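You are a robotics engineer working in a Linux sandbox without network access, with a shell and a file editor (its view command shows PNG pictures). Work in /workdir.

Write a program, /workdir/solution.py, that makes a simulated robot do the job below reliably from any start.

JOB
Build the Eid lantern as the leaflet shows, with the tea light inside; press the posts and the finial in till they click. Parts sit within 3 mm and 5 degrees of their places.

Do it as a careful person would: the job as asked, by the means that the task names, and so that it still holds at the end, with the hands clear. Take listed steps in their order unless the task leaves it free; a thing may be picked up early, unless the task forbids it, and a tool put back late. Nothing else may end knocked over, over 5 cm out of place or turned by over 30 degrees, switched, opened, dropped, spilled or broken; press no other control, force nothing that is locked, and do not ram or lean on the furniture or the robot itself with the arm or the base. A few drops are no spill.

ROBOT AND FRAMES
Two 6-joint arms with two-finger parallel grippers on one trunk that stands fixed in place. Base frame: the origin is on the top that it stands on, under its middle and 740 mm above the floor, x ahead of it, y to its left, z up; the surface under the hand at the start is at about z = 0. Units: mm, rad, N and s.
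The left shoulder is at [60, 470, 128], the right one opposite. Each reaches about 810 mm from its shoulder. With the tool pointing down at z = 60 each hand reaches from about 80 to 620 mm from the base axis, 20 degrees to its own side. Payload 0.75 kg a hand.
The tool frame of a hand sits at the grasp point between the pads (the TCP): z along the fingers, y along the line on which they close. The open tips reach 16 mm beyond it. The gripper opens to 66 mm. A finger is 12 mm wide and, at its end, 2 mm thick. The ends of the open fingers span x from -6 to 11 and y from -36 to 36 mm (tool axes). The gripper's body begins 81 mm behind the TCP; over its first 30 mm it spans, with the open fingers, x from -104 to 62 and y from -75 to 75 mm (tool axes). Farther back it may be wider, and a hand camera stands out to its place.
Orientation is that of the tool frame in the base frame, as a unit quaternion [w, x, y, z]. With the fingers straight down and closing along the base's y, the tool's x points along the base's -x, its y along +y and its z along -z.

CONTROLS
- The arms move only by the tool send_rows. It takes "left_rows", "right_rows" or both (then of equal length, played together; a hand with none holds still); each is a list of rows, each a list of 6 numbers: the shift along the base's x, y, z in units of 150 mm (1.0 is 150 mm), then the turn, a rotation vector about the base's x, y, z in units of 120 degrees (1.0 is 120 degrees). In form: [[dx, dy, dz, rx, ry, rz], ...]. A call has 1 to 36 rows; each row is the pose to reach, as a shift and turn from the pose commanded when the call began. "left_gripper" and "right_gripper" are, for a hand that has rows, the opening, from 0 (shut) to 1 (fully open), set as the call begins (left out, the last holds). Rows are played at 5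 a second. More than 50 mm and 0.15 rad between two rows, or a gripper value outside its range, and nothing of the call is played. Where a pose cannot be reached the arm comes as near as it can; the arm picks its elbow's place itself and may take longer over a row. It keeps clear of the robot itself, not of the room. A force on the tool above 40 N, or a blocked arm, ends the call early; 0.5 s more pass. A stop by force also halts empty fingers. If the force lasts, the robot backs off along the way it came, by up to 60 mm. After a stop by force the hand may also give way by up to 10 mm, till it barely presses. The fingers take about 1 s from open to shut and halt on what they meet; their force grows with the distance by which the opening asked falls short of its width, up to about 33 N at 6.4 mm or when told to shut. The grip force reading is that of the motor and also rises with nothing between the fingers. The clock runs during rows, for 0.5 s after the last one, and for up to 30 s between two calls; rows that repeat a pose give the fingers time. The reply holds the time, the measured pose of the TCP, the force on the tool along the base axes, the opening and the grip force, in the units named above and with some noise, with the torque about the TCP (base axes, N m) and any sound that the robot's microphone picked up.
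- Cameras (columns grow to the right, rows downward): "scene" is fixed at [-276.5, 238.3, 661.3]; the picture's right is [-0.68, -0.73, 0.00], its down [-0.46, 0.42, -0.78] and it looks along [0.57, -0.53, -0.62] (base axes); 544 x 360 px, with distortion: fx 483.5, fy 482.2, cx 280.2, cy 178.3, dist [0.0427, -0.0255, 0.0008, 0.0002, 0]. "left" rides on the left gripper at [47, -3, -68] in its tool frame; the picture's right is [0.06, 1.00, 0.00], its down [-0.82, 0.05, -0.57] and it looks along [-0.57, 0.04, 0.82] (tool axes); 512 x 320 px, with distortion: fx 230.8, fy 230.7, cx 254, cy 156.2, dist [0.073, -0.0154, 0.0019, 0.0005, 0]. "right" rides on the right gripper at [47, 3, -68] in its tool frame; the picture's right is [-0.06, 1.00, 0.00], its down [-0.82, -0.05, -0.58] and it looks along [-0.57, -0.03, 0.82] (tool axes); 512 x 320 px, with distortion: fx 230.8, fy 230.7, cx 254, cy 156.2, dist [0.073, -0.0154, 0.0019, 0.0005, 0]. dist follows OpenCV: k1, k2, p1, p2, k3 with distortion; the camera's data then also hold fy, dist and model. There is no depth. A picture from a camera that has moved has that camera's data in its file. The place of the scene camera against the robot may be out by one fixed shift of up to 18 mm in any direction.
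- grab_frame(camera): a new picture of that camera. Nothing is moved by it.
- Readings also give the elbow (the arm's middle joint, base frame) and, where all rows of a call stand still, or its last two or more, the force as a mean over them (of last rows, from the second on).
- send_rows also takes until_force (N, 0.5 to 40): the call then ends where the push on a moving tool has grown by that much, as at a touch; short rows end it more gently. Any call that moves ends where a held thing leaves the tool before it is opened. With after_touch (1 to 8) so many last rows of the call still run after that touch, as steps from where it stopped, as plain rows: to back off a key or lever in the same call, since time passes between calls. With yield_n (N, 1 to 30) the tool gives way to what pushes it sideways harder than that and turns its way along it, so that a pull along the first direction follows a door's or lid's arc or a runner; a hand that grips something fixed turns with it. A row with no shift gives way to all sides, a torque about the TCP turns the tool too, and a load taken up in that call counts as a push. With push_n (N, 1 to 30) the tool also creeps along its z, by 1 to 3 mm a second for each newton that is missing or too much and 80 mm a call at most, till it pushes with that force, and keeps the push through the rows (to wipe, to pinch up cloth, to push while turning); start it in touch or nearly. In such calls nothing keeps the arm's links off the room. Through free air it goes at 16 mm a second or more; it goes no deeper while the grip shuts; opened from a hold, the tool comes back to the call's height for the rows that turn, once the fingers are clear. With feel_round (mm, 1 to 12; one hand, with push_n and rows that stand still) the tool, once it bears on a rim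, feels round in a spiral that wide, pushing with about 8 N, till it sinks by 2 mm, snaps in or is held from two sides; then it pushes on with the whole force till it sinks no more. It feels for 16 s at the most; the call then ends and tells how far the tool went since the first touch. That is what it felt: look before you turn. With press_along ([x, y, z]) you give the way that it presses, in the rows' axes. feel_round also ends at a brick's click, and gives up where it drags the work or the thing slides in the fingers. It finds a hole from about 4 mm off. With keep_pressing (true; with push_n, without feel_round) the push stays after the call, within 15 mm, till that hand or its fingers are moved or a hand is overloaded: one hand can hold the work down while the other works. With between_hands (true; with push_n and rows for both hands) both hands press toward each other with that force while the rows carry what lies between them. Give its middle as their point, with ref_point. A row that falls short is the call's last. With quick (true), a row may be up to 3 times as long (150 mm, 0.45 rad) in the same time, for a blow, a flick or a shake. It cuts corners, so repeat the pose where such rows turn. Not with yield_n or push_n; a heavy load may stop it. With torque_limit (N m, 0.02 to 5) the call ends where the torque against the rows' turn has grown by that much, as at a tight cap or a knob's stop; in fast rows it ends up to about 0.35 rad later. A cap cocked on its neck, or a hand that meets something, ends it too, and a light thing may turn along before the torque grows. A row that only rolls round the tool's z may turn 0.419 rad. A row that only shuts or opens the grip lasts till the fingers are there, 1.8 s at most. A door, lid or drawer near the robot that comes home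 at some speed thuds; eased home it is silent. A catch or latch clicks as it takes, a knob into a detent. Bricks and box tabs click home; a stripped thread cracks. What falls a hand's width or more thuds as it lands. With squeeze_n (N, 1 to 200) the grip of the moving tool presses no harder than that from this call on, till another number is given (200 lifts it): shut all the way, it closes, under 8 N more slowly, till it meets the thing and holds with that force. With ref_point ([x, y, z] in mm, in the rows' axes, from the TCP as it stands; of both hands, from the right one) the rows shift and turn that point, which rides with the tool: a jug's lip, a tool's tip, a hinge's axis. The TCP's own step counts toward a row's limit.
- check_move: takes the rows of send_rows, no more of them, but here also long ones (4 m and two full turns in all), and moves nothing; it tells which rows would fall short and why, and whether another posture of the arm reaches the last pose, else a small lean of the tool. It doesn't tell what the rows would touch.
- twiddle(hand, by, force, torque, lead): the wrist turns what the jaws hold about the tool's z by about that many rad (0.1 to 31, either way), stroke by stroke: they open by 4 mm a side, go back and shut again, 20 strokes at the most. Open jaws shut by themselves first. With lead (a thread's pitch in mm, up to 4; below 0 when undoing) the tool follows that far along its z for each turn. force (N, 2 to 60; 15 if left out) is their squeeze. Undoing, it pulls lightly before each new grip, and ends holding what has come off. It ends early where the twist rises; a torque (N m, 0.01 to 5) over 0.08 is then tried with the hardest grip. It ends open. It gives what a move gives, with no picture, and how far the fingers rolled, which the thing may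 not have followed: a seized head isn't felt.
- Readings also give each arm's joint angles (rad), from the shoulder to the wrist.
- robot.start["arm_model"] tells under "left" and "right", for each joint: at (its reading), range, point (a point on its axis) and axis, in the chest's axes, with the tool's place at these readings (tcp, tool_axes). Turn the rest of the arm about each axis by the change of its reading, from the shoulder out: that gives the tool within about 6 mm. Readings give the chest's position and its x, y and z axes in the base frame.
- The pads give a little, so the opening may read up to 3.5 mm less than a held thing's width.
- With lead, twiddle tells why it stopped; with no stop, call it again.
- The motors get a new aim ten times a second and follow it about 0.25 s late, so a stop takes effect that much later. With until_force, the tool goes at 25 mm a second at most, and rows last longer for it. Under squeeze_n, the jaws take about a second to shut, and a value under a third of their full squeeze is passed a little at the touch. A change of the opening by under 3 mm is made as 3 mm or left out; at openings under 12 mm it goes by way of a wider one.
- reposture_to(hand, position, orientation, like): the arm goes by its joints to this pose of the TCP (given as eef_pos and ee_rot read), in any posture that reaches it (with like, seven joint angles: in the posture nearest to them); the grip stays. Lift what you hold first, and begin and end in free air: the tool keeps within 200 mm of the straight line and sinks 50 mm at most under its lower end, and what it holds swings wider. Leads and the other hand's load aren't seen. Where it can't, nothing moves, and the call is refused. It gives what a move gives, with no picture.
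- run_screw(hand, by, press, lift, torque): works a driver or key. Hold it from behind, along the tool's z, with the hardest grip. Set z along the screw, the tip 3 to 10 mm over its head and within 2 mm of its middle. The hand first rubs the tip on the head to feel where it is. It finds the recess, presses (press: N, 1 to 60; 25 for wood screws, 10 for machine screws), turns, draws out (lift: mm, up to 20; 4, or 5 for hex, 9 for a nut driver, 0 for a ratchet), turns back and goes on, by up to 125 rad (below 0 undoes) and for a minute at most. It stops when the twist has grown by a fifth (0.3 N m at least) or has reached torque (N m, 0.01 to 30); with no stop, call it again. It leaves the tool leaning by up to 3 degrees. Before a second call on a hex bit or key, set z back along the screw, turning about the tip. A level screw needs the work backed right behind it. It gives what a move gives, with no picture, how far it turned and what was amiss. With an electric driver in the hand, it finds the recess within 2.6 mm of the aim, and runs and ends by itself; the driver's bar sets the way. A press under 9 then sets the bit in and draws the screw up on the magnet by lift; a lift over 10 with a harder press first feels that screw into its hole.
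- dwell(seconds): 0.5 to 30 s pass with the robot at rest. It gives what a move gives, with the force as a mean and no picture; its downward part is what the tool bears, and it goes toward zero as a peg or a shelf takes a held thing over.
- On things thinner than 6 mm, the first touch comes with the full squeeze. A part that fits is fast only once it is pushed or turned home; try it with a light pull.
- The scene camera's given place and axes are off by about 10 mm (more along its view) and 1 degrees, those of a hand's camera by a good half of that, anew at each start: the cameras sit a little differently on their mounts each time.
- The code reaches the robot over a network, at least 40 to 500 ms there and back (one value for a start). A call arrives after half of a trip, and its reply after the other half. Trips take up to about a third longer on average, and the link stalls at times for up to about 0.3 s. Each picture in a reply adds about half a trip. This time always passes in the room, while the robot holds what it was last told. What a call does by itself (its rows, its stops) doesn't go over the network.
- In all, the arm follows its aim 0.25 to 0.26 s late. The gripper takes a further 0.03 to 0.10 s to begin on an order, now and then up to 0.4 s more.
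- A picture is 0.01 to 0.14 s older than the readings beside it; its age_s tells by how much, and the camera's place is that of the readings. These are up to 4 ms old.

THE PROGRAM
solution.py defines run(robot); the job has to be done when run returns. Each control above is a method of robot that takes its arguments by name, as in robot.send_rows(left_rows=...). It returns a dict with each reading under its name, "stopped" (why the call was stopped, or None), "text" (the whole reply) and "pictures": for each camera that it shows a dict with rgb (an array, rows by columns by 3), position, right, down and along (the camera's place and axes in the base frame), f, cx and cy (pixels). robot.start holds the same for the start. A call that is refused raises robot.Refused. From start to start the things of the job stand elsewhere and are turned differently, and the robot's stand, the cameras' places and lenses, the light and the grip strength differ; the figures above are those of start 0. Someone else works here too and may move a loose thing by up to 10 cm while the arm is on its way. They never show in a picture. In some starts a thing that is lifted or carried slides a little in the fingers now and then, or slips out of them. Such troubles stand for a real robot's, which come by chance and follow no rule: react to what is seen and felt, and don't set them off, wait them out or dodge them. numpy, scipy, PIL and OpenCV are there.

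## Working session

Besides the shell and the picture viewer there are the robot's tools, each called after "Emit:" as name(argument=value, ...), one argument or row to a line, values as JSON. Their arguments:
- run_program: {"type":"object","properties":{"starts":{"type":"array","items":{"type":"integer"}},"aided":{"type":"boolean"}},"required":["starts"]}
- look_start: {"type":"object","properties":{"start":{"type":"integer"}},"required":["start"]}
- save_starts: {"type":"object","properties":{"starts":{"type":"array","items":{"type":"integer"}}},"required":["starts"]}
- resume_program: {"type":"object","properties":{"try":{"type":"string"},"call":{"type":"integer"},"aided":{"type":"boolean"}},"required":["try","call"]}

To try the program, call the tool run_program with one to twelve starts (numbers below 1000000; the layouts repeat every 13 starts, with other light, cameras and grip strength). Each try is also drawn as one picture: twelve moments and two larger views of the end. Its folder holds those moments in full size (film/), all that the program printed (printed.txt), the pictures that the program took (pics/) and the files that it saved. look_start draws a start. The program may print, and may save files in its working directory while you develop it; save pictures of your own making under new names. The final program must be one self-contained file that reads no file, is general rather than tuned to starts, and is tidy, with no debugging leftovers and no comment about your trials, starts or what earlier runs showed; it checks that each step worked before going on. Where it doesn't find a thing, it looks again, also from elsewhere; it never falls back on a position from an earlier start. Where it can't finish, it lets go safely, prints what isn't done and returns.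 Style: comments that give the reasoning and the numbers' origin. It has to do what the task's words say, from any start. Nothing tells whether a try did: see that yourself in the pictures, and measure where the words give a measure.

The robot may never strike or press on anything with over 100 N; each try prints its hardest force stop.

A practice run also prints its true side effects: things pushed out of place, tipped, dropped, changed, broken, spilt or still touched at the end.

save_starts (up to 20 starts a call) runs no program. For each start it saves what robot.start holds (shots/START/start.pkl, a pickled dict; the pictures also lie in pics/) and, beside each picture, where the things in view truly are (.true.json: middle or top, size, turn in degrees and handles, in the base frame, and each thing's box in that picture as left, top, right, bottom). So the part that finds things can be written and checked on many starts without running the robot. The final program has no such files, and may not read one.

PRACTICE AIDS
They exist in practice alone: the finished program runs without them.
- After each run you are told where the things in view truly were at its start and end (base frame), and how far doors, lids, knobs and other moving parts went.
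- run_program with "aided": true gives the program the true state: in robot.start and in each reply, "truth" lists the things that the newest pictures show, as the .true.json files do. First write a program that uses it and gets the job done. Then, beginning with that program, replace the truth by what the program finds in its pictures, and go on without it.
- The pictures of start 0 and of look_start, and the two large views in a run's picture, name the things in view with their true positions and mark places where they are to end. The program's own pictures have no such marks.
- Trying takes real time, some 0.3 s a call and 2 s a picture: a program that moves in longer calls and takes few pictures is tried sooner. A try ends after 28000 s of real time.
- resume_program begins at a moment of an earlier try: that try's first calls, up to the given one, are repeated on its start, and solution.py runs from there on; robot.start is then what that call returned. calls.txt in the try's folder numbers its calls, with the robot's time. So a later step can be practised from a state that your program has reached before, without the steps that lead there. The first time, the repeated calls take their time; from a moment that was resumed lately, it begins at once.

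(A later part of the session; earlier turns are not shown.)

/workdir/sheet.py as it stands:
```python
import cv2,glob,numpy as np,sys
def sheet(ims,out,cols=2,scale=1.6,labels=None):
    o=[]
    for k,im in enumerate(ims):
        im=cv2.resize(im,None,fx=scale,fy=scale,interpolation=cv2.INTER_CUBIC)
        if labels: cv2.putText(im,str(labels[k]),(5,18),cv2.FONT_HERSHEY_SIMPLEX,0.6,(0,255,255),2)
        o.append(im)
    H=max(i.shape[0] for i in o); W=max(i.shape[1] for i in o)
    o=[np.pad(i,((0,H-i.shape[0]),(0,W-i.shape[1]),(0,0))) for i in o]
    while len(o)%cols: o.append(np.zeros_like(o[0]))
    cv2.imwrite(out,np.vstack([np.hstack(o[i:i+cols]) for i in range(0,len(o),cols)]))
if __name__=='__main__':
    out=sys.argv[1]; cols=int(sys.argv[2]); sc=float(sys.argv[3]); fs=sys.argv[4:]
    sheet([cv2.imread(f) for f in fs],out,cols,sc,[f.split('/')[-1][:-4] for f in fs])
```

```bash
cd /workdir; cat src/g_job.py
```

```text
# ---------------------------------------------------------------- grips and seats

QUARTERS = np.arange(4) * 90 * DEG
HALVES = QUARTERS[::2]
ALL_ROUND = np.arange(24) * 15 * DEG


class Grip:
    """How a part is taken: its width between the pads, their opening on the way to it, and a function
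    that lists the tool's poses for the part's pose. Grips are deep, since a part may slide down."""

    def __init__(self, width, opening, poses):
        self.width, self.opening, self.poses = width, opening, poses


class Seat:
    """A part's pose on another thing, the turns about its z that are as good, and the height above it
    at which a near miss leaves the part."""

    def __init__(self, on, T, turns, rim):
        self.on, self.pose, self.turns, self.rim = on, T, turns, rim


def pinch(point, heading, lean=0.0):
    """The tool's pose with its fingertips at a point."""
    return shift(*point) @ aimed(heading, lean * DEG) @ shift(*-FINGERTIP)


def post_poses(T):
    return [T @ pinch((0, 0, POST_LENGTH - 25), heading, lean) for heading in QUARTERS for lean in range(0, 25, 4)]


def panel_poses(T):
    """It leans in its slot, and the fingers will set it upright. The camera has to see past its near
    edge; the more the hand must lean for reach, the nearer to that edge it grips."""
    T = flat(*T[:2, 3], yaw_of(T), T[2, 3])
    return [T @ turn(Z * a) @ pinch((max(22 - 0.7 * lean, 10) - PANEL_WIDTH / 2, 0, PANEL_HEIGHT - 20), 0, lean)
            for a in HALVES for lean in range(0, 45, 4)]


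def tea_light_poses(T, headings=ALL_ROUND, leans=(0,), height=RING_HEIGHT):
    """As low on its wall as the ring will let the fingertips go."""
    return [pinch(T[:3, 3] + (height + abs(lean) / 10) * Z, heading, lean) @ shift(x=1.5)
            for heading in headings for lean in leans]


def roof_poses(T):
    return [T @ pinch((0, 0, COLLAR_TOP - 16), heading, lean) for heading in QUARTERS for lean in (0, 8, 16, 24)]


def finial_poses(T, leans=(32,), ways=(np.pi,), rolls=(0, 14, -14)):
    """High on the barrel, with the tips 5 mm past its axis. It has to be stood up by a quarter turn, so
    the hand leans a third of that toward the peg, and will lean the rest the other way over the roof."""
    x, y, z = apply(T, (0, 0, 12))
    along = flat(x, y, np.arctan2(T[1, 2], T[0, 2]), z)
    return [along @ turn(X * roll * DEG) @ pinch((0, 0, 0), way, lean) @ shift(z=5)
            for way in ways for lean in leans for roll in rolls]


POST_GRIP, PANEL_GRIP, ROOF_GRIP = Grip(16, 36, post_poses), Grip(2, 20, panel_poses), Grip(28, 50, roof_poses)
TEA_LIGHT_GRIP, FINIAL_GRIP = Grip(38, 62, tea_light_poses), Grip(18, 27, finial_poses)
# For fetching them out of a tight spot, any grip will do.
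TEA_LIGHT_ANYHOW = Grip(38, 56, lambda T: tea_light_poses(T, leans=(0, 12, -12, 24, -24, 36)))
FINIAL_ANYHOW = Grip(18, 27, lambda T: finial_poses(T, range(-30, 31, 15), HALVES, range(-28, 29, 14)))


def squared(T, flats):
    """A thing's pose in the tool frame once the pads have shut on it: its axis lies between them,
    and with `flats` a pair of its faces lies against them."""
    axis = T[:3, 2]
    T = shift(*FINGERTIP) @ turn(np.cross(axis, unit(axis * (1, 0, 1)))) @ shift(*-FINGERTIP) @ T
    if flats:
        T = T @ turn(Z * wrap(np.arctan2(T[1, 1], T[1, 0]), 90 * DEG))
    return shift(y=-T[1, 3]) @ T


# ---------------------------------------------------------------- taking parts and putting them down

class Handling(Bench):
    JOSTLED = spread([1.5, 1.5, 0], [0, 0, 0.8])
    IN_GRIP = spread([1, 0.5, 1], [1, 1.5, 0.5])
    CREEP = spread([0.3, 0.05, 0.5], [0.05, 0.3, 0.05])
    SLID = spread([2, 0.3, 2.5], [1, 5, 3])

    def see(self, *things):
        """Learn from a new picture. Returns those of the things that it does not show."""
        picture = self.arm.look()
        if self.held:
            self.follow_slide(picture)
        return self.study(picture, *things)

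    def follow_slide(self, picture):
        """The held part may have slid down in the fingers. Its long edges would hide that from a plain
        fit, so lower places are tried, and one is taken if clearly more of its edges fit there."""
        part, world = self.held, self.world
        world.doubt(part, self.CREEP)
        best, cov, fit = part.pose, world.cov.copy(), world.fit(picture, [part])
        share, count, kept = fit.shares[part] + 0.06, fit.counts[part], part.pose
        for drop in (2, 8, 14):
            world.put(part, shift(*-drop * self.arm.tool()[2, :3]) @ kept, self.SLID, self.arm)
            fit = world.fit(picture, [part])
            if fit.shares[part] > share and fit.counts[part] > 0.6 * count and fit.shows(part):
                best, share = moved(part.pose, fit.x[-6:]), fit.shares[part]
        part.pose, world.cov = best, cov
        if best is not kept:
            world.doubt(part, self.IN_GRIP)

    def jostled(self, thing):
        """A thing may have slid a little since it was last seen, and panels may lean the other way."""
        self.world.doubt(thing, self.JOSTLED)
        for panel in self.panels:
            if panel.on is thing is self.rack:
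                self.world.doubt(panel, spread([0.3, 0.5, 0], [2, 0, 0.3]))

    def over(self, seat, height, a=0.0):
        return self.world.where(seat.on) @ seat.pose @ flat(0, 0, a, height)

    def way_to(self, part, grip, T, seat=None, ignore=(), coming=(), room=4):
        """Which of a grip's poses is best for a part at T; None if there is none. The hand is to reach the
        seat with it, and to be 12 mm clear of obstacles yet to come, as pressing drags the base that far."""
        obstacles, poses = self.obstacles([part, *ignore]), grip.poses(T)

        def suits(k):
            ends = [self.over(seat, seat.rim, a) @ inv(T) @ poses[k] for a in seat.turns] if seat else []
            return (all(self.best([poses[k]], grip.opening, cloud, 12) is not None for cloud in coming)
                    and (not seat or self.best(ends, grip.width, obstacles, 6, 30) is not None))
        # What it lies on is no obstacle, as the grips are made to stay just clear of that.
        under = (np.linalg.norm(obstacles[:, :2] - T[:2, 3], axis=1) < 6) & (obstacles[:, 2] < T[2, 3] + 5)
        standing = obstacles[obstacles[:, 2] > obstacles[under, 2].max(initial=0) + 1]
        return self.best(poses, grip.opening, standing, room, suits=suits)

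    def pick(self, part, grip, seat=None, ignore=()):
        """Take a part and lift it clear."""
        arm, world, root = self.arm, self.world, part.root()
        for _ in range(4):
            # Where room is scarce, less will do; last of all a fingertip may graze an edge.
            ways = (self.way_to(part, grip, world.where(part), seat, ignore, room=room) for room in (4, 1.5, -1))
            k = next((k for k in ways if k is not None), None)
            if k is None:
                raise Trouble(f"the hand finds no way to take the {part.name}")

            def above(height):
                return self.reachable(raised(grip.poses(world.where(part))[k], height))
            self.travel(above(60), grip.opening)
            self.jostled(root)
            if any(self.see(root, part) or not arm.straight(above(height)) for height in (20, 0)):
                self.search(root)
                continue
            arm.grip(0)
            # The pads give, so the opening reads up to 3.5 mm short; on nothing they read 0.
            if max(grip.width - 4.5, 0.4) < arm.opening < grip.width + 2:
                self.home = Seat(self.rack, part.pose, HALVES, 13) if root is self.rack else None
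                T = squared(inv(arm.tool()) @ world.where(part), part in self.posts + self.panels)
                world.put(part, T, self.IN_GRIP, arm)
                self.held = part
                around = apply(inv(world.where(part)), self.obstacles())
                lift = next(h for h in range(22, 400, 10) if part.shape.distance(around - h * world.where(part)[2, :3]) > 6)
                arm.straight(self.reachable(raised(arm.tool(), lift)), 10, free=False)
                return
            arm.grip(grip.opening)
        raise Trouble(f"the {part.name} could not be gripped")

    def let_go(self, T, on, opening, play):
        """Open and rise. The part is then thought to be at T on what carries it, give or take `play`."""
        if self.arm.opening < opening - 3:
            self.arm.relax()
            self.arm.grip(opening)
        self.world.put(self.held, T, play, on)
        self.held = None
        self.rise(45)
        self.jostled(self.base)

    def set_down(self, grip, ignore=(), coming=()):
        """Put the held part on the nearest free spot where there will be ample room to take it by `grip`."""
        arm, part, obstacles = self.arm, self.held, self.obstacles()
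        here, radius = self.world.where(part)[:2, 3], np.abs(part.shape.corners).max() + 15
        spots = [np.array([x, y]) for x in range(130, 520, 25) for y in range(-600, -80, 25)]
        for spot in sorted(spots, key=lambda p: np.linalg.norm(p - here)):
            inward = arm.shoulder[:2] - spot
            near = obstacles[np.linalg.norm(obstacles[:, :2] - spot, axis=1) < radius, 2]
            # It has to be the bare table, or the bare board.
            if not 220 < np.linalg.norm(inward) < 490 or (np.abs(near - BOARD_TOP) > 0.2).any():
                continue
            lies = [flat(*spot, np.arctan2(inward[1], inward[0]) + a, near.max(initial=0)) @ part.shape.rest
                    for a in ALL_ROUND[::2]]

            def suits(k):
                return self.way_to(part, grip, lies[k], None, ignore, coming, 12) is not None
            # A round part suits in all its turns or in none.
            if not part.shape.repeats and not suits(0):
                continue
            standing = obstacles[obstacles[:, 2] > BOARD_TOP + 1]
            k = self.best([T @ inv(part.pose) for T in lies], grip.opening, standing, suits=suits)
            if k is not None:
                self.travel(raised(lies[k] @ inv(part.pose), 25))
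                self.see(part)
                arm.straight(raised(lies[k] @ inv(part.pose), 8), 10)
                arm.funnel(part.pose[:3, 3], lies[k][:3, 3] - 3 * Z)
                return self.let_go(lies[k], None, grip.opening, self.sweep_spread[part])
        raise Trouble(f"there is no free spot for the {part.name}")

    def hover(self, seat, a, looks):
        """Bring the held part over its seat by way of some (sideways, height) looks. Returns what they miss."""
        for n, (y, height) in enumerate(looks):
            T = self.over(seat, seat.rim + height, a) @ inv(self.held.pose)
            if y:
                views = [T @ shift(abs(y) / 4, y * share) for share in (1, 0.8, 0.6)]
                self.travel(next((U for U in views if self.arm.joints_for(U) is not None), self.reachable(views[0])))
            elif n:
                self.arm.straight(T, 10)
            else:
                self.travel(T)
            if not n:
                self.jostled(seat.on.root())
            missing = self.see(seat.on, self.held)
            if missing:
                return missing
        if y:
            self.travel(self.over(seat, seat.rim + 25, a) @ inv(self.held.pose))
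            self.arm.straight(self.over(seat, seat.rim + 10, a) @ inv(self.held.pose), 10)
        return []

    def enter(self, seat, opening, goal, newtons, looks=((0, 22), (0, 9)), ignore=()):
        """Lower the held part to `goal` mm above its seat and press lightly. It is in once a picture shows
        it clearly below the rim; else it is tried again, also a little aside. Returns the turn that was used."""
        arm, world, part = self.arm, self.world, self.held
        low = part.shape.corners[:, 2].min()
        for aside in (0, 0, 0.5, -0.5, 0, 1, -1):
            ends = [self.over(seat, seat.rim, a) @ inv(part.pose) for a in seat.turns]
            k = self.best(ends, opening, self.obstacles(ignore), 2.5)
            if k is None:
                raise Trouble(f"the hand finds no way to bring the {part.name} to its place")
            missing = self.hover(seat, seat.turns[k], looks)
            if seat.on in missing:
                self.search(seat.on.root())
            if missing:
                continue
            tip = apply(part.pose, (0, 0, low))
            for height, give in ((seat.rim + 1.5, 6), (goal, 2.5)):
                arm.funnel(tip, apply(self.over(seat, height + low), (0, aside, 0)), 2.5, give)
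            if newtons:
                arm.push(tip, newtons)
            world.doubt(part, self.IN_GRIP)
            self.jostled(seat.on.root())
            self.see(part) if part is self.roof else self.see(seat.on, part)
            if (inv(self.over(seat, 0)) @ world.where(part))[2, 3] < max(seat.rim - 3.5, (seat.rim + goal) / 2):
                return seat.turns[k]
            arm.relax()
            arm.straight(raised(arm.tool(), 15), 10, free=False)
        raise Trouble(f"the {part.name} does not go into its place")

    def click(self, clicks):
        """Press the held part ever harder till the microphone has heard more than so many clicks, and open
        the hand. The force is taken off slowly, since a jerk can pop the part out again."""
        arm, part = self.arm, self.held
        for _ in range(3):
            for newtons in range(12, 31, 4):
                if arm.clicks <= clicks:
                    arm.push(part.pose[:3, 3], newtons)
            arm.relax(10)
            arm.grip(36)
            if arm.clicks > clicks:
                return
            # The fingers may have borne on what is under the part, so they take it higher up.
            place = self.world.where(part)
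            arm.straight(raised(arm.tool(), 3), 10)
            arm.grip(0)
            part.pose = inv(arm.tool()) @ place
        self.let_go(place, None, 36, self.SLID)
        raise Trouble(f"the {part.name} does not click")

    def sits(self, part, seat, views):
        """Whether the first of these views that shows a part shows it within 2.5 mm and 3 degrees of its seat."""
        for T in map(self.reachable, views):
            if self.arm.joints_for(T) is not None:
                self.travel(T)
                if not self.see(self.base, part):
                    off = inv(seat.pose) @ part.pose
                    return np.linalg.norm(off[:3, 3]) < 2.5 and tilt_of(off) < 3 * DEG
        raise Lost(f"the {part.name} is not seen in its place")


# ---------------------------------------------------------------- the job

class Job(Handling):
    FAST = spread([0.1] * 3, [0.1, 0.1, 0.3])

    def plan(self):
        """Every part's seat, in the leaflet's order.

        The hand will stand the finial up pointing square to the green panels, and its wrist can't do
        that along the line from the shoulder. So the purple panels are to face more nearly that way."""
        x, y, _ = abs(apply(inv(self.base.pose), self.arm.shoulder))
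        purple = 0.0 if y > x else 90 * DEG
        self.seats = {post: Seat(self.base, socket, QUARTERS, PEG_LENGTH) for post, socket in zip(self.posts, SOCKETS)}
        self.seats[self.tea_light] = Seat(self.base, shift(z=BASE_TOP), QUARTERS, RING_HEIGHT)
        panels = sorted(self.panels, key=lambda panel: panel.shape is not PANELS["purple"])
        for panel, side in zip(panels, purple + QUARTERS[[0, 2, 1, 3]]):
            self.seats[panel] = Seat(self.base, turn(Z * side) @ shift(y=42, z=BASE_TOP), HALVES, POST_LENGTH)
        self.seats[self.roof] = Seat(self.base, shift(z=POST_TOP - EAVE_DEPTH), QUARTERS, EAVE_DEPTH)
        self.seats[self.finial] = Seat(self.roof, flat(0, 0, purple + 90 * DEG, COLLAR_TOP), HALVES, FINIAL_PEG)

    def free(self, part):
        """Move a small part aside if the hand won't be able to take it once the earlier parts are in."""
        grip, anyhow = (FINIAL_GRIP, FINIAL_ANYHOW) if part is self.finial else (TEA_LIGHT_GRIP, TEA_LIGHT_ANYHOW)
        order = list(self.seats)
        earlier = [t for t in order[:order.index(part)] if t.root() is not self.base]
        coming = [apply(self.over(self.seats[t], 0), t.shape.cloud()) for t in earlier]
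        if self.way_to(part, grip, self.world.where(part), None, earlier, coming) is None:
            self.pick(part, anyhow)
            self.set_down(grip, earlier, coming)
        return True

    def set_post(self, post):
        seat = self.seats[post]
        self.pick(post, POST_GRIP, seat)
        clicks = self.arm.clicks
        self.enter(seat, 36, 5, 8)
        self.click(clicks)
        self.let_go(seat.pose, self.base, 36, self.FAST)
        return True

    def set_tea_light(self, light):
        """Square to the base, the hand's body passes between the posts."""
        seat = self.seats[light]
        if light.on is self.base:
            square_on = Grip(38, 52, lambda T: tea_light_poses(T, yaw_of(self.base.pose) + QUARTERS, height=9))
            self.pick(light, square_on, ignore=self.posts)
        else:
            self.free(light)
            self.pick(light, TEA_LIGHT_GRIP)
        # It is round, so it is counted as turned the way that the hand holds it.
        light.pose = light.pose @ turn(Z * -yaw_of(aimed(0) @ light.pose))
        self.enter(seat, 44, 0.5, 3, ignore=self.posts + [self.base])
        self.let_go(seat.pose, self.base, 45, spread([1, 1, 2], [3, 3, 0.01]))
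        return self.sits(light, seat, [raised(self.arm.tool(), h) for h in (0, 40)])

    def set_panel(self, panel):
        arm, world, seat = self.arm, self.world, self.seats[panel]
        self.pick(panel, PANEL_GRIP, seat)
        a = self.enter(seat, 2, POST_LENGTH - 8, 0)
        # It goes down till it stands, or till the fingers are about to meet a post.
        posts = np.vstack([apply(world.where(post), POST.cloud()) for post in self.posts])
        lowest = next(h for h in range(0, 200, 2)
                      if self.clearance(self.over(seat, h, a) @ inv(panel.pose), posts, load=False) > 1)
        arm.funnel(panel.pose[:3, 3], self.over(seat, lowest + 1)[:3, 3], 15, 6)
        self.let_go(seat.pose, self.base, 16, spread([0.3, 0.3, 3], [0.2, 0.2, 0.2]))
        # Its height shows only from the side.
        across = self.over(seat, 0)[:3, 1]
        return self.sits(panel, seat, [shift(*across * way) @ arm.tool() for way in (-70, 70, -45, 45)])

    def set_roof(self, roof):
        """The roof hides the lantern from the hand's camera, so that is looked at from both sides."""
        seat = self.seats[roof]
        self.pick(roof, ROOF_GRIP, seat)
        self.enter(seat, 50, 0, 4, ((110, 35), (-110, 35)))
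        self.let_go(seat.pose, self.base, 44, spread([1.5, 1.5, 2.5], [2, 2, 1.5]))
        return self.sits(roof, seat, [self.arm.tool() @ shift(y=way) for way in (125, -125, 90, -90)])

    def set_finial(self, finial):
        seat = self.seats[finial]
        self.free(finial)
        self.pick(finial, FINIAL_GRIP, seat)
        self.world.doubt(finial, spread([0, 0, 0], [4, 1, 2]))
        clicks = self.arm.clicks
        self.enter(seat, 20, 3, 5)
        self.click(clicks)
        self.let_go(seat.pose, self.roof, 36, self.FAST)
        return True

    def steps(self):
        setters = {POST: self.set_post, TEA_LIGHT: self.set_tea_light, ROOF: self.set_roof, FINIAL: self.set_finial}
        return ([(self.free, self.tea_light), (self.free, self.finial)]
                + [(setters.get(part.shape, self.set_panel), part) for part in self.seats])

    def do(self, step, part):
        """Repeat a step till it reports success, finding the part again if it is lost on the way."""
        for _ in range(4):
            try:
                if step(part):
                    return
            except Lost:
                self.held = None
                self.search(part)
        raise Trouble(f"the {part.name} does not stay in its place")
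```

```bash
cd /workdir; cat devhooks.py x_all.py build.sh relook.py; cat ed.py
```

```text
# ======== development only
import pickle, os, time, traceback, copy
np.set_printoptions(precision=2, suppress=True, linewidth=200)
class Rec:
    def __init__(s, robot): s.r=robot; s.start=robot.start; s.Refused=robot.Refused; s.n=0; s.last=None; s.truth=robot.start.get('truth'); s.t=0; s.npic=0
    def watch(s):
        seen=s.__dict__.setdefault('seen',{})
        for t in s.truth:
            if any(k in t['name'] for k in ('base','rack','roof','tea','finial','board')):
                c=np.array(t['centre']); old=seen.get(t['name']); J=DEV['job']
                held=J is not None and J.held is not None and J.held.name.split()[0] in t['name']
                if old is not None and not held and not old[1] and np.linalg.norm(c-old[0])>8: log('!! MOVED',t['name'],old[0],'->',c,'yaw',t['yaw'],'tilt',t['tilt'])
                seen[t['name']]=(c,held)
    def __getattr__(s,name):
        if name.startswith('__'): raise AttributeError(name)
        def call(**kw):
            s.n+=1; r=getattr(s.r,name)(**kw)
            if r.get('truth'):
                s.truth=r['truth']; s.watch()
            if name=='grab_frame': s.npic+=1
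            s.t=r.get('t',s.t); s.last=r
            return r
        return call
LOG=open('log.txt','w'); DEV={'verbose':True,'draw':True,'job':None,'point':None}
def log(*a): print(*a,file=LOG,flush=True)
def hook(cls,name):
    def deco(f):
        old=getattr(cls,name)
        setattr(cls,name,lambda s,*a,**k:f(old,s,*a,**k))
    return deco
def rel(J):
    """held thing against the base, else the tool in the world"""
    if J is None: return ''
    if J.held is not None and J.base.pose is not None:
        T=inv(J.base.pose)@J.world.where(J.held); v=six(turn(Z*-(yaw_of(T)-wrap(yaw_of(T),np.pi/2)))@T)
        return 'held %s %s'%(T[:3,3],v[3:]/DEG)
    return 'tool %s'%J.arm.tool()[:3,3].round(1)
@hook(Arm,'send')
def _(old,s,aims,opening=None,**k):
    import sys
    try: ok=old(s,aims,opening,**k)
    except Lost:
        log('%3d %6.1f !! LOST'%(s.robot.n,s.robot.t),DEV['job'].held and DEV['job'].held.name,rel(DEV['job']),'o%.1f'%s.opening,s.stopped,s.robot.last['text'].partition('heard')[2][:40]); raise
    r=s.robot.last
    extra=[l for l in r['text'].split('\n') if not l.startswith(('t:','left_','right_','chest','right joints'))]
    f=sys._getframe(2); who=f.f_code.co_name
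    if who=='follow': who=f.f_back.f_code.co_name
    if s.side=='right': log('%3d %6.1f %-8s'%(s.robot.n,s.robot.t,who),rel(DEV['job']),'F',s.force.round(1),'o%.1f'%s.opening,s.stopped or '',' '.join(extra)[:200])
    return ok
def overlay(fit,pic,scale=2):
    im=(255*np.clip(pic.rgb/255,0,1)**0.75).astype(np.uint8)[:,:,::-1]
    im=cv2.resize(im,None,fx=scale,fy=scale,interpolation=cv2.INTER_CUBIC)
    for i,m in fit.marks.items():
        if not len(m.points): continue
        T=fit.items[i][2]; g,w=m.choose(T,1.5); uv=pic.project(apply(T,m.points))
        for p,ww in zip(uv,w):
            cv2.circle(im,tuple(int(v) for v in ((p+0.5)*scale-0.5)*16),12,(0,255,0) if ww>0.15 else (0,0,255),-1,cv2.LINE_AA,4)
    return im
def state(J):
    W=J.world; idx=lambda o: None if o is None else 'arm' if o is J.arm else W.things.index(o)
    return copy.deepcopy(dict(arm={k:v for k,v in J.arm.__dict__.items() if k!='robot'},cov=W.cov,last_q=W.last_q,leaflet=J.leaflet,held=idx(J.held),
        things=[(t.name,t.pose,idx(t.on)) for t in W.things],extra={k:v for k,v in J.__dict__.items() if k in ('purple_way',)},seats=[(idx(t),idx(s.on),s.pose,s.turns,s.rim) for t,s in J.seats.items()]))
def restore(J,st):
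    st=copy.deepcopy(st); W=J.world; J.arm.__dict__.update(st['arm']); W.cov,W.last_q,J.leaflet=np.pad(st['cov'],(0,len(W.cov)-len(st['cov']))),st['last_q'],st['leaflet']
    ref=lambda i: None if i is None else J.arm if i=='arm' else W.things[i]
    for t,(name,T,on) in zip(W.things,st['things']):
        t.name,t.pose,t.on=name,T,ref(on)
        if 'panel' in name: t.shape=PANELS[name.split()[0]]
    J.held=ref(st['held']); J.__dict__.update(st['extra']); J.seats={ref(t):Seat(ref(o),*r) for t,o,*r in st.get('seats',[])}; J.arm.__dict__.setdefault('holding',0)
def checkpoint(J,tag):
    n=J.robot.n; pickle.dump(state(J),open('cp_%s.pkl'%tag,'wb')); log('== checkpoint',tag,'call',n,'t',J.robot.t)
@hook(World,'fit')
def _(old,s,pic,wanted,*a,**k):
    fit=old(s,pic,wanted,*a,**k); DEV['fit']=fit
    return fit
@hook(Bench,'study')
def _(old,s,pic,*needed):
    n=s.robot.n; before=rel(s); held=None if s.held is None else s.held.pose.copy()
    fresh=s.robot.last is not None and 'pictures' in s.robot.last and not hasattr(pic,'n'); pic.n=n
    if DEV['draw'] and fresh and s.finial.pose is not None:
        p=copy.copy(pic); p._maps={}; p.rgb=pic.rgb.astype(np.float16)
        pickle.dump((state(s),p.__dict__,[s.world.things.index(t) for t in needed]),open('look_%03d.pkl'%n,'wb'))
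    missing=old(s,pic,*needed); fit=DEV['fit']
    if s.finial.pose is not None:
        log('%3d   look'%n,' '.join('%s %.2f/%d'%(t.name[:6],fit.shares[t],fit.counts[t]) for t in fit.shares if fit.counts[t]),'s%.1f'%fit.surprise,
            'MISSING %s'%[t.name for t in missing] if missing else '','' if held is None else 'grip %s'%(gap(held,s.held.pose)*[1,1,1,57.3,57.3,57.3]),'->',rel(s))
        if DEV['draw']: cv2.imwrite('fit_%03d.jpg'%n,overlay(fit,pic))
    return missing
@hook(Handling,'follow_slide')
def _(old,s,pic):
    a=s.held.pose; old(s,pic)
    if s.held.pose is not a: log('%3d   !! SLIDE'%s.robot.n,s.held.name,gap(a,s.held.pose)*[1,1,1,57.3,57.3,57.3])
@hook(Bench,'search')
def _(old,s,thing,*a,**k):
    log('%3d   !! SEARCH'%s.robot.n,thing.name); r=old(s,thing,*a,**k); log('   found',thing.name,six(s.world.where(thing))*[1,1,1,57.3,57.3,57.3]); return r
@hook(Handling,'sits')
def _(old,s,part,seat,*a,**k):
    ok=old(s,part,seat,*a,**k); log('  seated' if ok else '  !! NOT seated',part.name,six(inv(seat.pose)@part.pose)*[1,1,1,57.3,57.3,57.3]); return ok
def begin(robot,resume=None):
    J=Job(Rec(robot)); DEV['job']=J
    if resume:
        st=pickle.load(open(resume,'rb')); restore(J,st[0] if isinstance(st,tuple) else st)
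    return J
def run(robot):
    J=begin(robot)
    try:
        J.survey(); J.plan(); checkpoint(J,'survey')
        for n,(step,part) in enumerate(J.steps()):
            J.do(step,part); checkpoint(J,'%02d'%n)
    except Exception as e:
        log(traceback.format_exc()); print('FAILED',repr(e))
#!/bin/bash
# build.sh [experiment file]: with a file, a development build; without, the final program
cd /workdir
if [ -n "$1" ]; then cat src/*.py devhooks.py "$@" > solution.py; else cat src/*.py > solution.py; fi
python3 -m py_compile solution.py && wc -l solution.py
from dev import *
import os
_c=os.getcwd(); os.chdir('/workdir/tmp'); exec(open('/workdir/devhooks.py').read().split("@hook(Arm,'send')")[0]); 
_h=open('/workdir/devhooks.py').read(); exec(_h[_h.index('def overlay'):_h.index("@hook(World,'fit')")]); os.chdir(_c)
def load(f):
    st,pd,need=pickle.load(open(f,'rb'))
    n=int(f.split('_start')[1].split('/')[0]); J=Job(Fake(n if os.path.exists(f'/workdir/shots/{n}') else n%13)); restore(J,st)
    p=Picture.__new__(Picture); p.__dict__=pd; p.rgb=p.rgb.astype(np.float32)
    return J,p,[J.world.things[i] for i in need]
if __name__=='__main__':
    ims=[]; x0,y0,x1,y1,sc=map(int,sys.argv[1].split(','))
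    for f in sys.argv[2:]:
        J,p,need=load(f); fit=J.world.fit(p,J.with_load(*need))
        print(f[-7:-4],' '.join('%s %.2f/%d'%(t.name[:6],fit.shares[t],fit.counts[t]) for t in fit.shares if fit.counts[t]),'s%.1f'%fit.surprise)
        ims.append(overlay(fit,p,sc)[y0*sc:y1*sc,x0*sc:x1*sc])
    sheet(ims,'/workdir/tmp/s.png',min(len(ims),max(1,1600//((x1-x0)*sc))),1)
def edit(p,*pairs):
    p='/workdir/'+p; s=open(p).read()
    for a,b in pairs:
        assert s.count(a)==1,(p,s.count(a),a)
        s=s.replace(a,b)
    open(p,'w').write(s)
```

```bash
cd /workdir; sed -n '/checkpoint 05/,$p' runs/029_start8/log.txt | cut -c1-220 | head -90
```

```text
== checkpoint 05 call 144 t 266.0
145  268.9 travel   tool [ 453.1 -197.3   76.2] F [0.4 0.7 0.7] o62.2  
146   look tea li 0.65/119 s1.9   -> tool [ 453.2 -197.7   76.1]
147  271.6 straight tool [ 454.6 -196.7   28.5] F [-0.9 -0.5  1.4] o62.2  
148   look tea li 0.53/178 s5.6   -> tool [ 454.8 -196.9   27.9]
149  273.5 straight tool [ 455.6 -196.1   13.1] F [-0.8 -1.2  6.2] o62.0  
150  275.7 relax    tool [ 454.9 -196.    13.4] F [-1.  -0.7  0.1] o36.4  
151  277.8 straight held [  66.16 -165.94   17.71] [  1.54  -1.6  -44.19] F [ 0.5 -0.1 -2.3] o36.4  
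152  283.4 travel   held [-0.57  0.71 44.52] [ 0.08 -0.18 -0.02] F [ 0.4  1.1 -0.1] o36.4  
153   look base 0.88/135 post 0.98/61 post 0.99/153 tea li 0.73/215 s5.6  grip [ 3.85  0.09 -4.02 -0.27  5.73 -0.08] -> held [-4.1   0.48 49.12] [ 0.36  5.51 -0.3 ]
154  287.1 straight held [-0.39  0.33 30.33] [0.1 0.1 0.3] F [1.4 1.9 0. ] o36.4  
155   !! SLIDE tea light [-0.18 -0.07 -0.06  0.14 -3.07 -2.5 ]
155   look base 0.91/170 post 1.00/39 post 0.98/57 tea li 0.77/217 s1.7  grip [ 0.02 -0.01 -0.04  0.04 -0.02 -0.29] -> held [-0.1   0.21 30.81] [-0.25 -3.04  3.04]
156  289.8 inch     held [ 0.34  0.12 30.13] [-0.5  -3.23  3.09] F [ 1.2  1.8 -0.2] o36.4  
157  291.1 inch     held [ 0.15  0.31 28.81] [-0.48 -3.39  3.  ] F [1.  1.5 0.3] o36.4  
158  292.4 inch     held [ 0.85 -0.53 28.68] [-0.7  -3.81  3.  ] F [-0.8  0.8  1.2] o36.4  
159  293.6 inch     held [ 0.46  0.02 26.56] [-0.77 -3.9   2.85] F [0.5 1.4 1.2] o36.4  
160  294.9 inch     held [ 0.04  0.08 23.55] [-0.77 -3.9   2.86] F [0.6 0.5 1.1] o36.4  
161  296.2 inch     held [ 0.26  0.04 22.64] [-0.76 -3.91  2.77] F [-0.8  0.2  6.8] o36.4  
162  297.5 inch     held [ 0.78 -0.18 22.12] [-0.83 -4.15  2.78] F [-1.2 -1.1  9.5] o36.4  
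163  298.8 inch     held [ 1.63 -1.   22.11] [-1.06 -4.41  2.78] F [-3.1 -2.1 15.8] o36.4  
164  300.6 push     held [ 1.63 -1.   22.21] [-1.06 -4.41  2.78] F [0.2 0.2 9.3] o36.4  
165   look base 0.92/173 post 0.97/29 post 1.00/40 tea li 0.74/217 s1.0  grip [ 0.01 -0.02 -0.    0.11 -0.01 -0.36] -> held [ 1.37 -1.1  22.12] [-1.14 -4.43  3.08]
166  303.7 relax    held [ 1.02 -1.31 22.35] [-1.13 -4.17  3.07] F [-0.9 -1.2  0.4] o36.4  
167  305.2 straight held [ 0.81 -1.41 36.73] [-1.09 -4.07  3.2 ] F [-0.7 -0.7 -1.2] o36.4  
168  306.6 travel   held [-1.12 -0.43 43.86] [ 0.04  0.11 -0.12] F [-0.5 -0.4  0.8] o36.4  
169   look base 0.92/143 post 1.00/42 post 0.98/47 post 0.96/136 tea li 0.81/216 s1.0  grip [-0.03  0.02  0.13 -0.06  0.12 -0.24] -> held [-0.97 -0.44 43.68] [0.06 0.25 0.08]
170  309.6 straight held [ 0.29  1.43 31.1 ] [-0.02 -0.27 -0.1 ] F [0.5 0.6 0.3] o36.4  
171   look base 0.91/178 post 0.91/34 post 0.87/39 post 0.93/55 tea li 0.87/217 s7.4  grip [ 0.01  0.   -0.11 -0.01 -0.17 -0.15] -> held [-0.34  1.26 31.02] [-0.03 -0.37  0.18]
172  312.1 inch     held [-0.59  1.05 27.99] [ 0.11 -0.09  0.53] F [ 0.2 -0.7  1.2] o36.4  
173  313.4 inch     held [-0.25  0.33 25.48] [ 0.12 -0.09  0.54] F [ 0.  -0.2  0.3] o36.4  
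174  314.6 inch     held [ 0.19  0.14 23.67] [ 0.12 -0.09  0.55] F [-1.7 -1.   1.7] o36.4  
175  316.0 inch     held [ 0.54 -0.38 22.24] [ 0.13 -0.25  0.55] F [-1.5 -1.1  5.9] o36.4  
176  317.2 inch     held [ 0.82 -0.67 22.13] [ 0.05 -0.34  0.64] F [-2.2 -2.  13.1] o36.3  
177  318.5 inch     held [ 1.08 -0.72 22.01] [ 0.06 -0.5   0.65] F [-4.2 -3.  16.2] o36.3  
178  320.1 push     held [ 0.96 -0.66 22.11] [ 0.06 -0.5   0.81] F [-0.   0.7  6.8] o36.4  
179   look base 0.90/177 post 1.00/29 post 0.97/31 post 0.92/48 tea li 0.80/216 s1.7  grip [ 0.    0.02  0.01 -0.11 -0.11 -0.3 ] -> held [ 0.43 -0.58 22.18] [ 0.09 -0.58  1.72]
180  323.1 relax    held [ 0.25 -0.93 22.07] [ 0.07 -0.55  1.77] F [-0.2  0.1  1.5] o36.4  
181  324.5 straight held [ 0.28 -0.4  36.25] [ 0.36 -0.54  1.73] F [ 0.1 -0.1 -1.3] o36.4  
182  325.8 travel   held [-0.81 -0.94 42.96] [-0.01 -0.08  0.15] F [ 0.4 -1.4 -1.6] o36.4  
183   look base 0.92/143 post 1.00/42 post 0.98/47 post 0.99/136 tea li 0.80/215 s1.0  grip [-0.04  0.    0.11 -0.01  0.14 -0.22] -> held [-1.13 -0.48 43.22] [0.01 0.18 0.41]
184  329.0 straight held [ 0.08  0.52 31.05] [ 0.29 -0.02 -0.33] F [ 0.1 -1.2  1.4] o36.4  
185   look base 0.90/180 post 1.00/36 post 0.81/57 tea li 0.86/216 s5.9  grip [ 0.01 -0.   -0.08  0.02 -0.14 -0.15] -> held [-0.72  0.11 31.  ] [ 0.15 -0.13 -0.04]
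186  331.6 inch     held [-0.52  0.19 28.69] [ 0.25 -0.15 -0.08] F [ 0.2 -0.4  1.2] o36.4  
187  332.9 inch     held [-0.24  0.17 25.49] [ 0.17 -0.07 -0.07] F [ 0.4 -0.3  1.2] o36.4  
188  334.1 inch     held [ 0.27  0.22 23.76] [ 0.26 -0.15 -0.07] F [ 0.8 -1.   1.8] o36.4  
189  335.4 inch     held [ 0.31  1.13 21.94] [ 0.19 -0.23  0.1 ] F [ 0.1 -1.6  6.8] o36.4  
190  336.6 inch     held [ 0.41  1.14 21.94] [ 0.19 -0.23  0.19] F [-1.2 -2.9 11.2] o36.4  
191  338.0 inch     held [ 0.89  0.89 21.94] [ 0.11 -0.32  0.35] F [-4.2 -3.6 17.4] o36.4  
192  339.7 push     held [ 0.9   0.6  21.72] [ 0.12 -0.48  0.26] F [1.1 0.2 9.6] o36.4  
193   look base 0.92/177 post 1.00/29 post 0.97/32 post 0.91/53 tea li 0.80/215 s1.7  grip [ 0.03 -0.01 -0.03  0.04  0.01 -0.24] -> held [-0.05  0.23 22.18] [ 0.09 -0.42  1.5 ]
194  342.8 relax    held [-0.06  0.26 21.94] [ 0.09 -0.48  1.52] F [0.9 0.2 1.7] o36.4  
195  344.2 straight held [-0.66  0.88 37.42] [ 0.21 -0.48  1.47] F [-0.9  0.  -2.7] o36.4  
196  345.5 travel   held [-1.18 -0.04 44.16] [ 0.22  0.41 -0.04] F [ 0.3 -1.  -2.3] o36.4  
197   look base 0.93/142 post 0.73/55 post 1.00/49 post 0.97/139 tea li 0.84/216 s1.1  grip [-0.02  0.01  0.09 -0.01  0.17 -0.15] -> held [-1.86 -0.09 44.13] [0.2  0.56 0.45]
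198  348.5 straight held [-0.51  1.58 31.76] [ 0.24  0.01 -0.03] F [-0.5 -0.2  1.8] o36.4  
199   look base 0.90/176 post 0.97/36 post 0.97/58 tea li 0.87/216 s4.5  grip [ 0.01 -0.   -0.08  0.01 -0.19 -0.12] -> held [-0.78  1.22 31.5 ] [ 0.11 -0.2   0.15]
200  351.1 inch     held [-0.29  1.19 28.06] [ 0.13 -0.07  0.36] F [-1.  -1.1  2. ] o36.4  
201  352.4 inch     held [-0.11  0.03 26.03] [ 0.22 -0.14  0.62] F [-0.2  0.3  1.8] o36.4  
202  353.6 inch     held [ 0.3  -0.94 23.12] [ 0.23 -0.14  0.47] F [-1.2 -0.7  1.1] o36.4  
203  354.9 inch     held [ 0.35 -1.05 22.11] [ 0.15 -0.23  0.47] F [-1.2 -0.6  6.6] o36.4  
204  356.2 inch     held [ 0.61 -1.09 21.99] [ 0.16 -0.39  0.48] F [-2.5 -3.7 14.1] o36.3  
205  357.9 push     held [ 0.62 -1.21 22.  ] [ 0.08 -0.32  0.47] F [0.2 0.2 9.2] o36.4  
206   look base 0.90/163 post 1.00/31 post 1.00/30 post 0.93/55 tea li 0.84/216 s1.8  grip [-0.01  0.01  0.   -0.   -0.03 -0.19] -> held [-0.32 -1.7  22.16] [ 0.08 -0.43  1.83]
207  360.9 relax    held [-0.26 -1.69 22.17] [ 0.08 -0.35  1.96] F [ 0.5 -0.4  0.7] o36.4  
208  362.4 straight held [-0.71 -1.08 36.05] [ 0.36 -0.17  1.92] F [ 0.8  0.  -2. ] o36.4  
209  363.6 travel   held [-1.4  -0.56 42.29] [-0.03  0.44 -0.17] F [ 0.2 -1.  -1.9] o36.4  
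210   look base 0.92/142 post 0.91/81 post 1.00/47 post 0.97/138 tea li 0.84/216 s1.3  grip [-0.02  0.    0.06  0.01  0.14 -0.11] -> held [-2.16 -1.   42.41] [0.   0.51 0.57]
211  366.5 straight held [ 0.35 -0.17 31.48] [0.18 0.26 0.17] F [ 0.4 -0.4  0.6] o36.4  
212   look post 0.95/37 tea li 0.88/216 s0.5 MISSING ['base'] grip [ 0.01 -0.   -0.06 -0.01 -0.12 -0.07] -> held [ 0.35 -0.06 31.41] [0.13 0.07 0.2 ]
212   !! SEARCH base
213  371.0 rise     held [  2.19   1.17 187.16] [ 0.39 -0.12  0.18] F [ 0.4  0.1 -2.7] o36.3  
214  374.5 travel   tool [ 269.9 -220.3  278.9] F [-2.1 -1.3 -1.3] o36.3  
216  378.3 travel   tool [ 149.5 -219.1  279.8] F [1.6 1.2 0.6] o36.3  
217   look base 1.00/20 post 0.96/24 post 0.97/31 s0.5  grip [0. 0. 0. 0. 0. 0.] -> held [-34.75 134.51 269.61] [-2.19 20.41 21.41]
   found base [ 278.02 -224.22    0.     -0.     -0.     73.52]
218  384.0 travel   held [-0.52  0.04 44.08] [-0.07  0.03  0.09] F [-0.9  0.   0.3] o36.3  
219   look base 0.92/139 post 0.66/64 post 1.00/51 post 0.75/145 tea li 0.84/212 s5.1  grip [-1.2  -0.    0.66  0.    0.08 -0.08] -> held [-2.61 -0.76 43.38] [-0.1   0.13  2.07]
220  387.0 straight held [-0.56 -0.11 30.5 ] [-0.01 -0.08 -0.08] F [ 0.2 -0.8  0.9] o36.3  
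221   look base 0.90/176 post 0.85/73 post 1.00/40 post 0.97/114 tea li 0.89/212 s4.8  grip [-0.06 -0.    0.11 -0.   -0.25  0.  ] -> held [-0.63 -0.4  30.46] [-0.02 -0.35  0.05]
222  389.4 inch     held [-0.31 -0.31 28.41] [-0.11 -0.43  0.01] F [-0.1 -0.6  1.3] o36.3  
223  390.6 inch     held [-0.14  1.69 25.39] [-0.1  -0.43 -0.08] F [ 0.1 -1.6  0.9] o36.3  
224  391.8 inch     held [-0.14  1.65 23.57] [ 0.07 -0.41  0.02] F [ 0.2 -0.3  2.3] o36.3  
225  393.1 inch     held [ 0.06  1.65 21.06] [ 0.07 -0.41  0.03] F [-0.7 -2.1  6.9] o36.3  
226  394.4 inch     held [ 0.19  1.58 21.06] [ 0.07 -0.41  0.03] F [-2.4 -1.5 11.9] o36.3  
227  395.7 inch     held [ 0.44  1.53 20.96] [-0.   -0.5   0.09] F [-3.7 -4.4 18.8] o36.3  
228  397.3 push     held [ 0.47  1.45 21.06] [-0.   -0.5  -0.07] F [-0.1 -0.8 13.4] o36.3  
229   look base 0.87/174 post 1.00/30 post 1.00/35 post 0.94/96 tea li 0.87/212 s1.5  grip [-0.09 -0.02  0.09  0.07 -0.28 -0.06] -> held [ 0.05  1.05 21.34] [-0.07 -0.85  0.63]
230  400.3 relax    held [-0.27  1.21 20.94] [-0.1  -0.78  0.52] F [-0.6  0.1 -0.2] o36.3  
231  401.7 straight held [-0.12  1.38 36.02] [-0.05 -0.86  0.58] F [ 0.  -0.3 -2.2] o36.3  
```

```bash
cd /workdir; python3 sheet.py tmp/s.png 2 0.8 runs/029_start8/fit_{146,148,153,179}.jpg; sed -n '1,/checkpoint 00/p' runs/029_start8/log.txt | cut -c1-200 | tail -28
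```

```text
  2    6.0 survey   tool [ 299.4 -400.4  284.9] F [0.2 0.3 1.9] o66.0  
  5   10.2 survey   tool [ 149.2 -220.3  282. ] F [0.6 2.1 1.6] o66.0  
  7   12.8 survey   tool [ 271.4 -221.7  278.8] F [-2.3 -1.  -1.1] o66.0  
  9   15.4 survey   tool [ 379.7 -218.1  267.7] F [-3.1 -1.9 -2. ] o66.0  
 11   18.9 survey   tool [290.8 -99.7 259.1] F [-2.4 -4.6 -2.4] o66.0  
 12   look finial 0.85/74 s1.2   -> tool [ 293.7 -100.   256. ]
 12   look finial 0.82/72 s0.5   -> tool [ 293.6 -100.   256. ]
 12   look board 0.87/181 s1.4   -> tool [293.1 -99.7 257.6]
 12   look board 0.75/122 s0.9   -> tool [293.  -99.9 257.7]
== checkpoint survey call 12 t 18.9
 13   41.2 travel   tool [ 401.7 -202.2   74. ] F [2.8 2.3 0.3] o56.0  
 14   look tea li 0.96/116 s1.4   -> tool [ 401.8 -202.3   73.4]
 15   43.2 straight tool [ 401.5 -202.4   38.3] F [-0.3 -0.2  1.1] o56.0  
 16   look tea li 0.90/171 s1.0   -> tool [ 401.6 -202.5   37.9]
 17   45.2 straight tool [ 401.5 -202.2   18.2] F [ 0.7 -1.1  1.7] o56.0  
 18   47.5 relax    tool [ 401.2 -202.4   17.8] F [0.1 0.  0. ] o36.1  
 19   49.5 straight held [  44.99 -109.72   22.27] [-0.48  0.12 11.97] F [ 0.   0.5 -2.6] o36.1  
 20   53.9 travel   held [  61.74 -160.94   25.35] [ -0.12  -0.04 -43.68] F [-3.4 -1.2 -0.8] o36.1  
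 21   look tea li 0.66/196 s2.7  grip [ 0.2   0.39  0.12 -1.15  3.42 -0.02] -> held [  61.72 -160.41   25.21] [ -0.33   3.65 -43.62]
 22   56.6 straight held [  61.13 -162.6     8.42] [  0.05  -0.05 -43.82] F [ 2.7  2.2 -1.3] o36.1  
 23   57.8 inch     held [  61.34 -162.95    7.32] [ -0.13  -0.24 -43.83] F [ 2.7  1.3 -0.6] o36.1  
 24   59.1 inch     held [  60.76 -163.66    6.12] [ -0.23  -0.58 -43.82] F [ 2.   1.7 -0.1] o36.1  
 25   60.4 inch     held [  60.61 -163.31    4.91] [ -0.26  -0.69 -43.82] F [ 1.8  0.8 -0.2] o36.1  
 26   61.8 relax    held [  60.21 -163.      4.91] [ -0.08  -0.5  -43.81] F [-1.7 -1.4 -0.6] o36.1  
 27   63.5 relax    held [  59.8  -162.65    5.  ] [ -0.05  -0.39 -43.81] F [-1.  -0.9 -0.5] o62.1  
 28   65.6 rise     tool [ 455.4 -198.9   67.9] F [ 0.4  0.2 -1.2] o62.1  
== checkpoint 00 call 28 t 65.6
```

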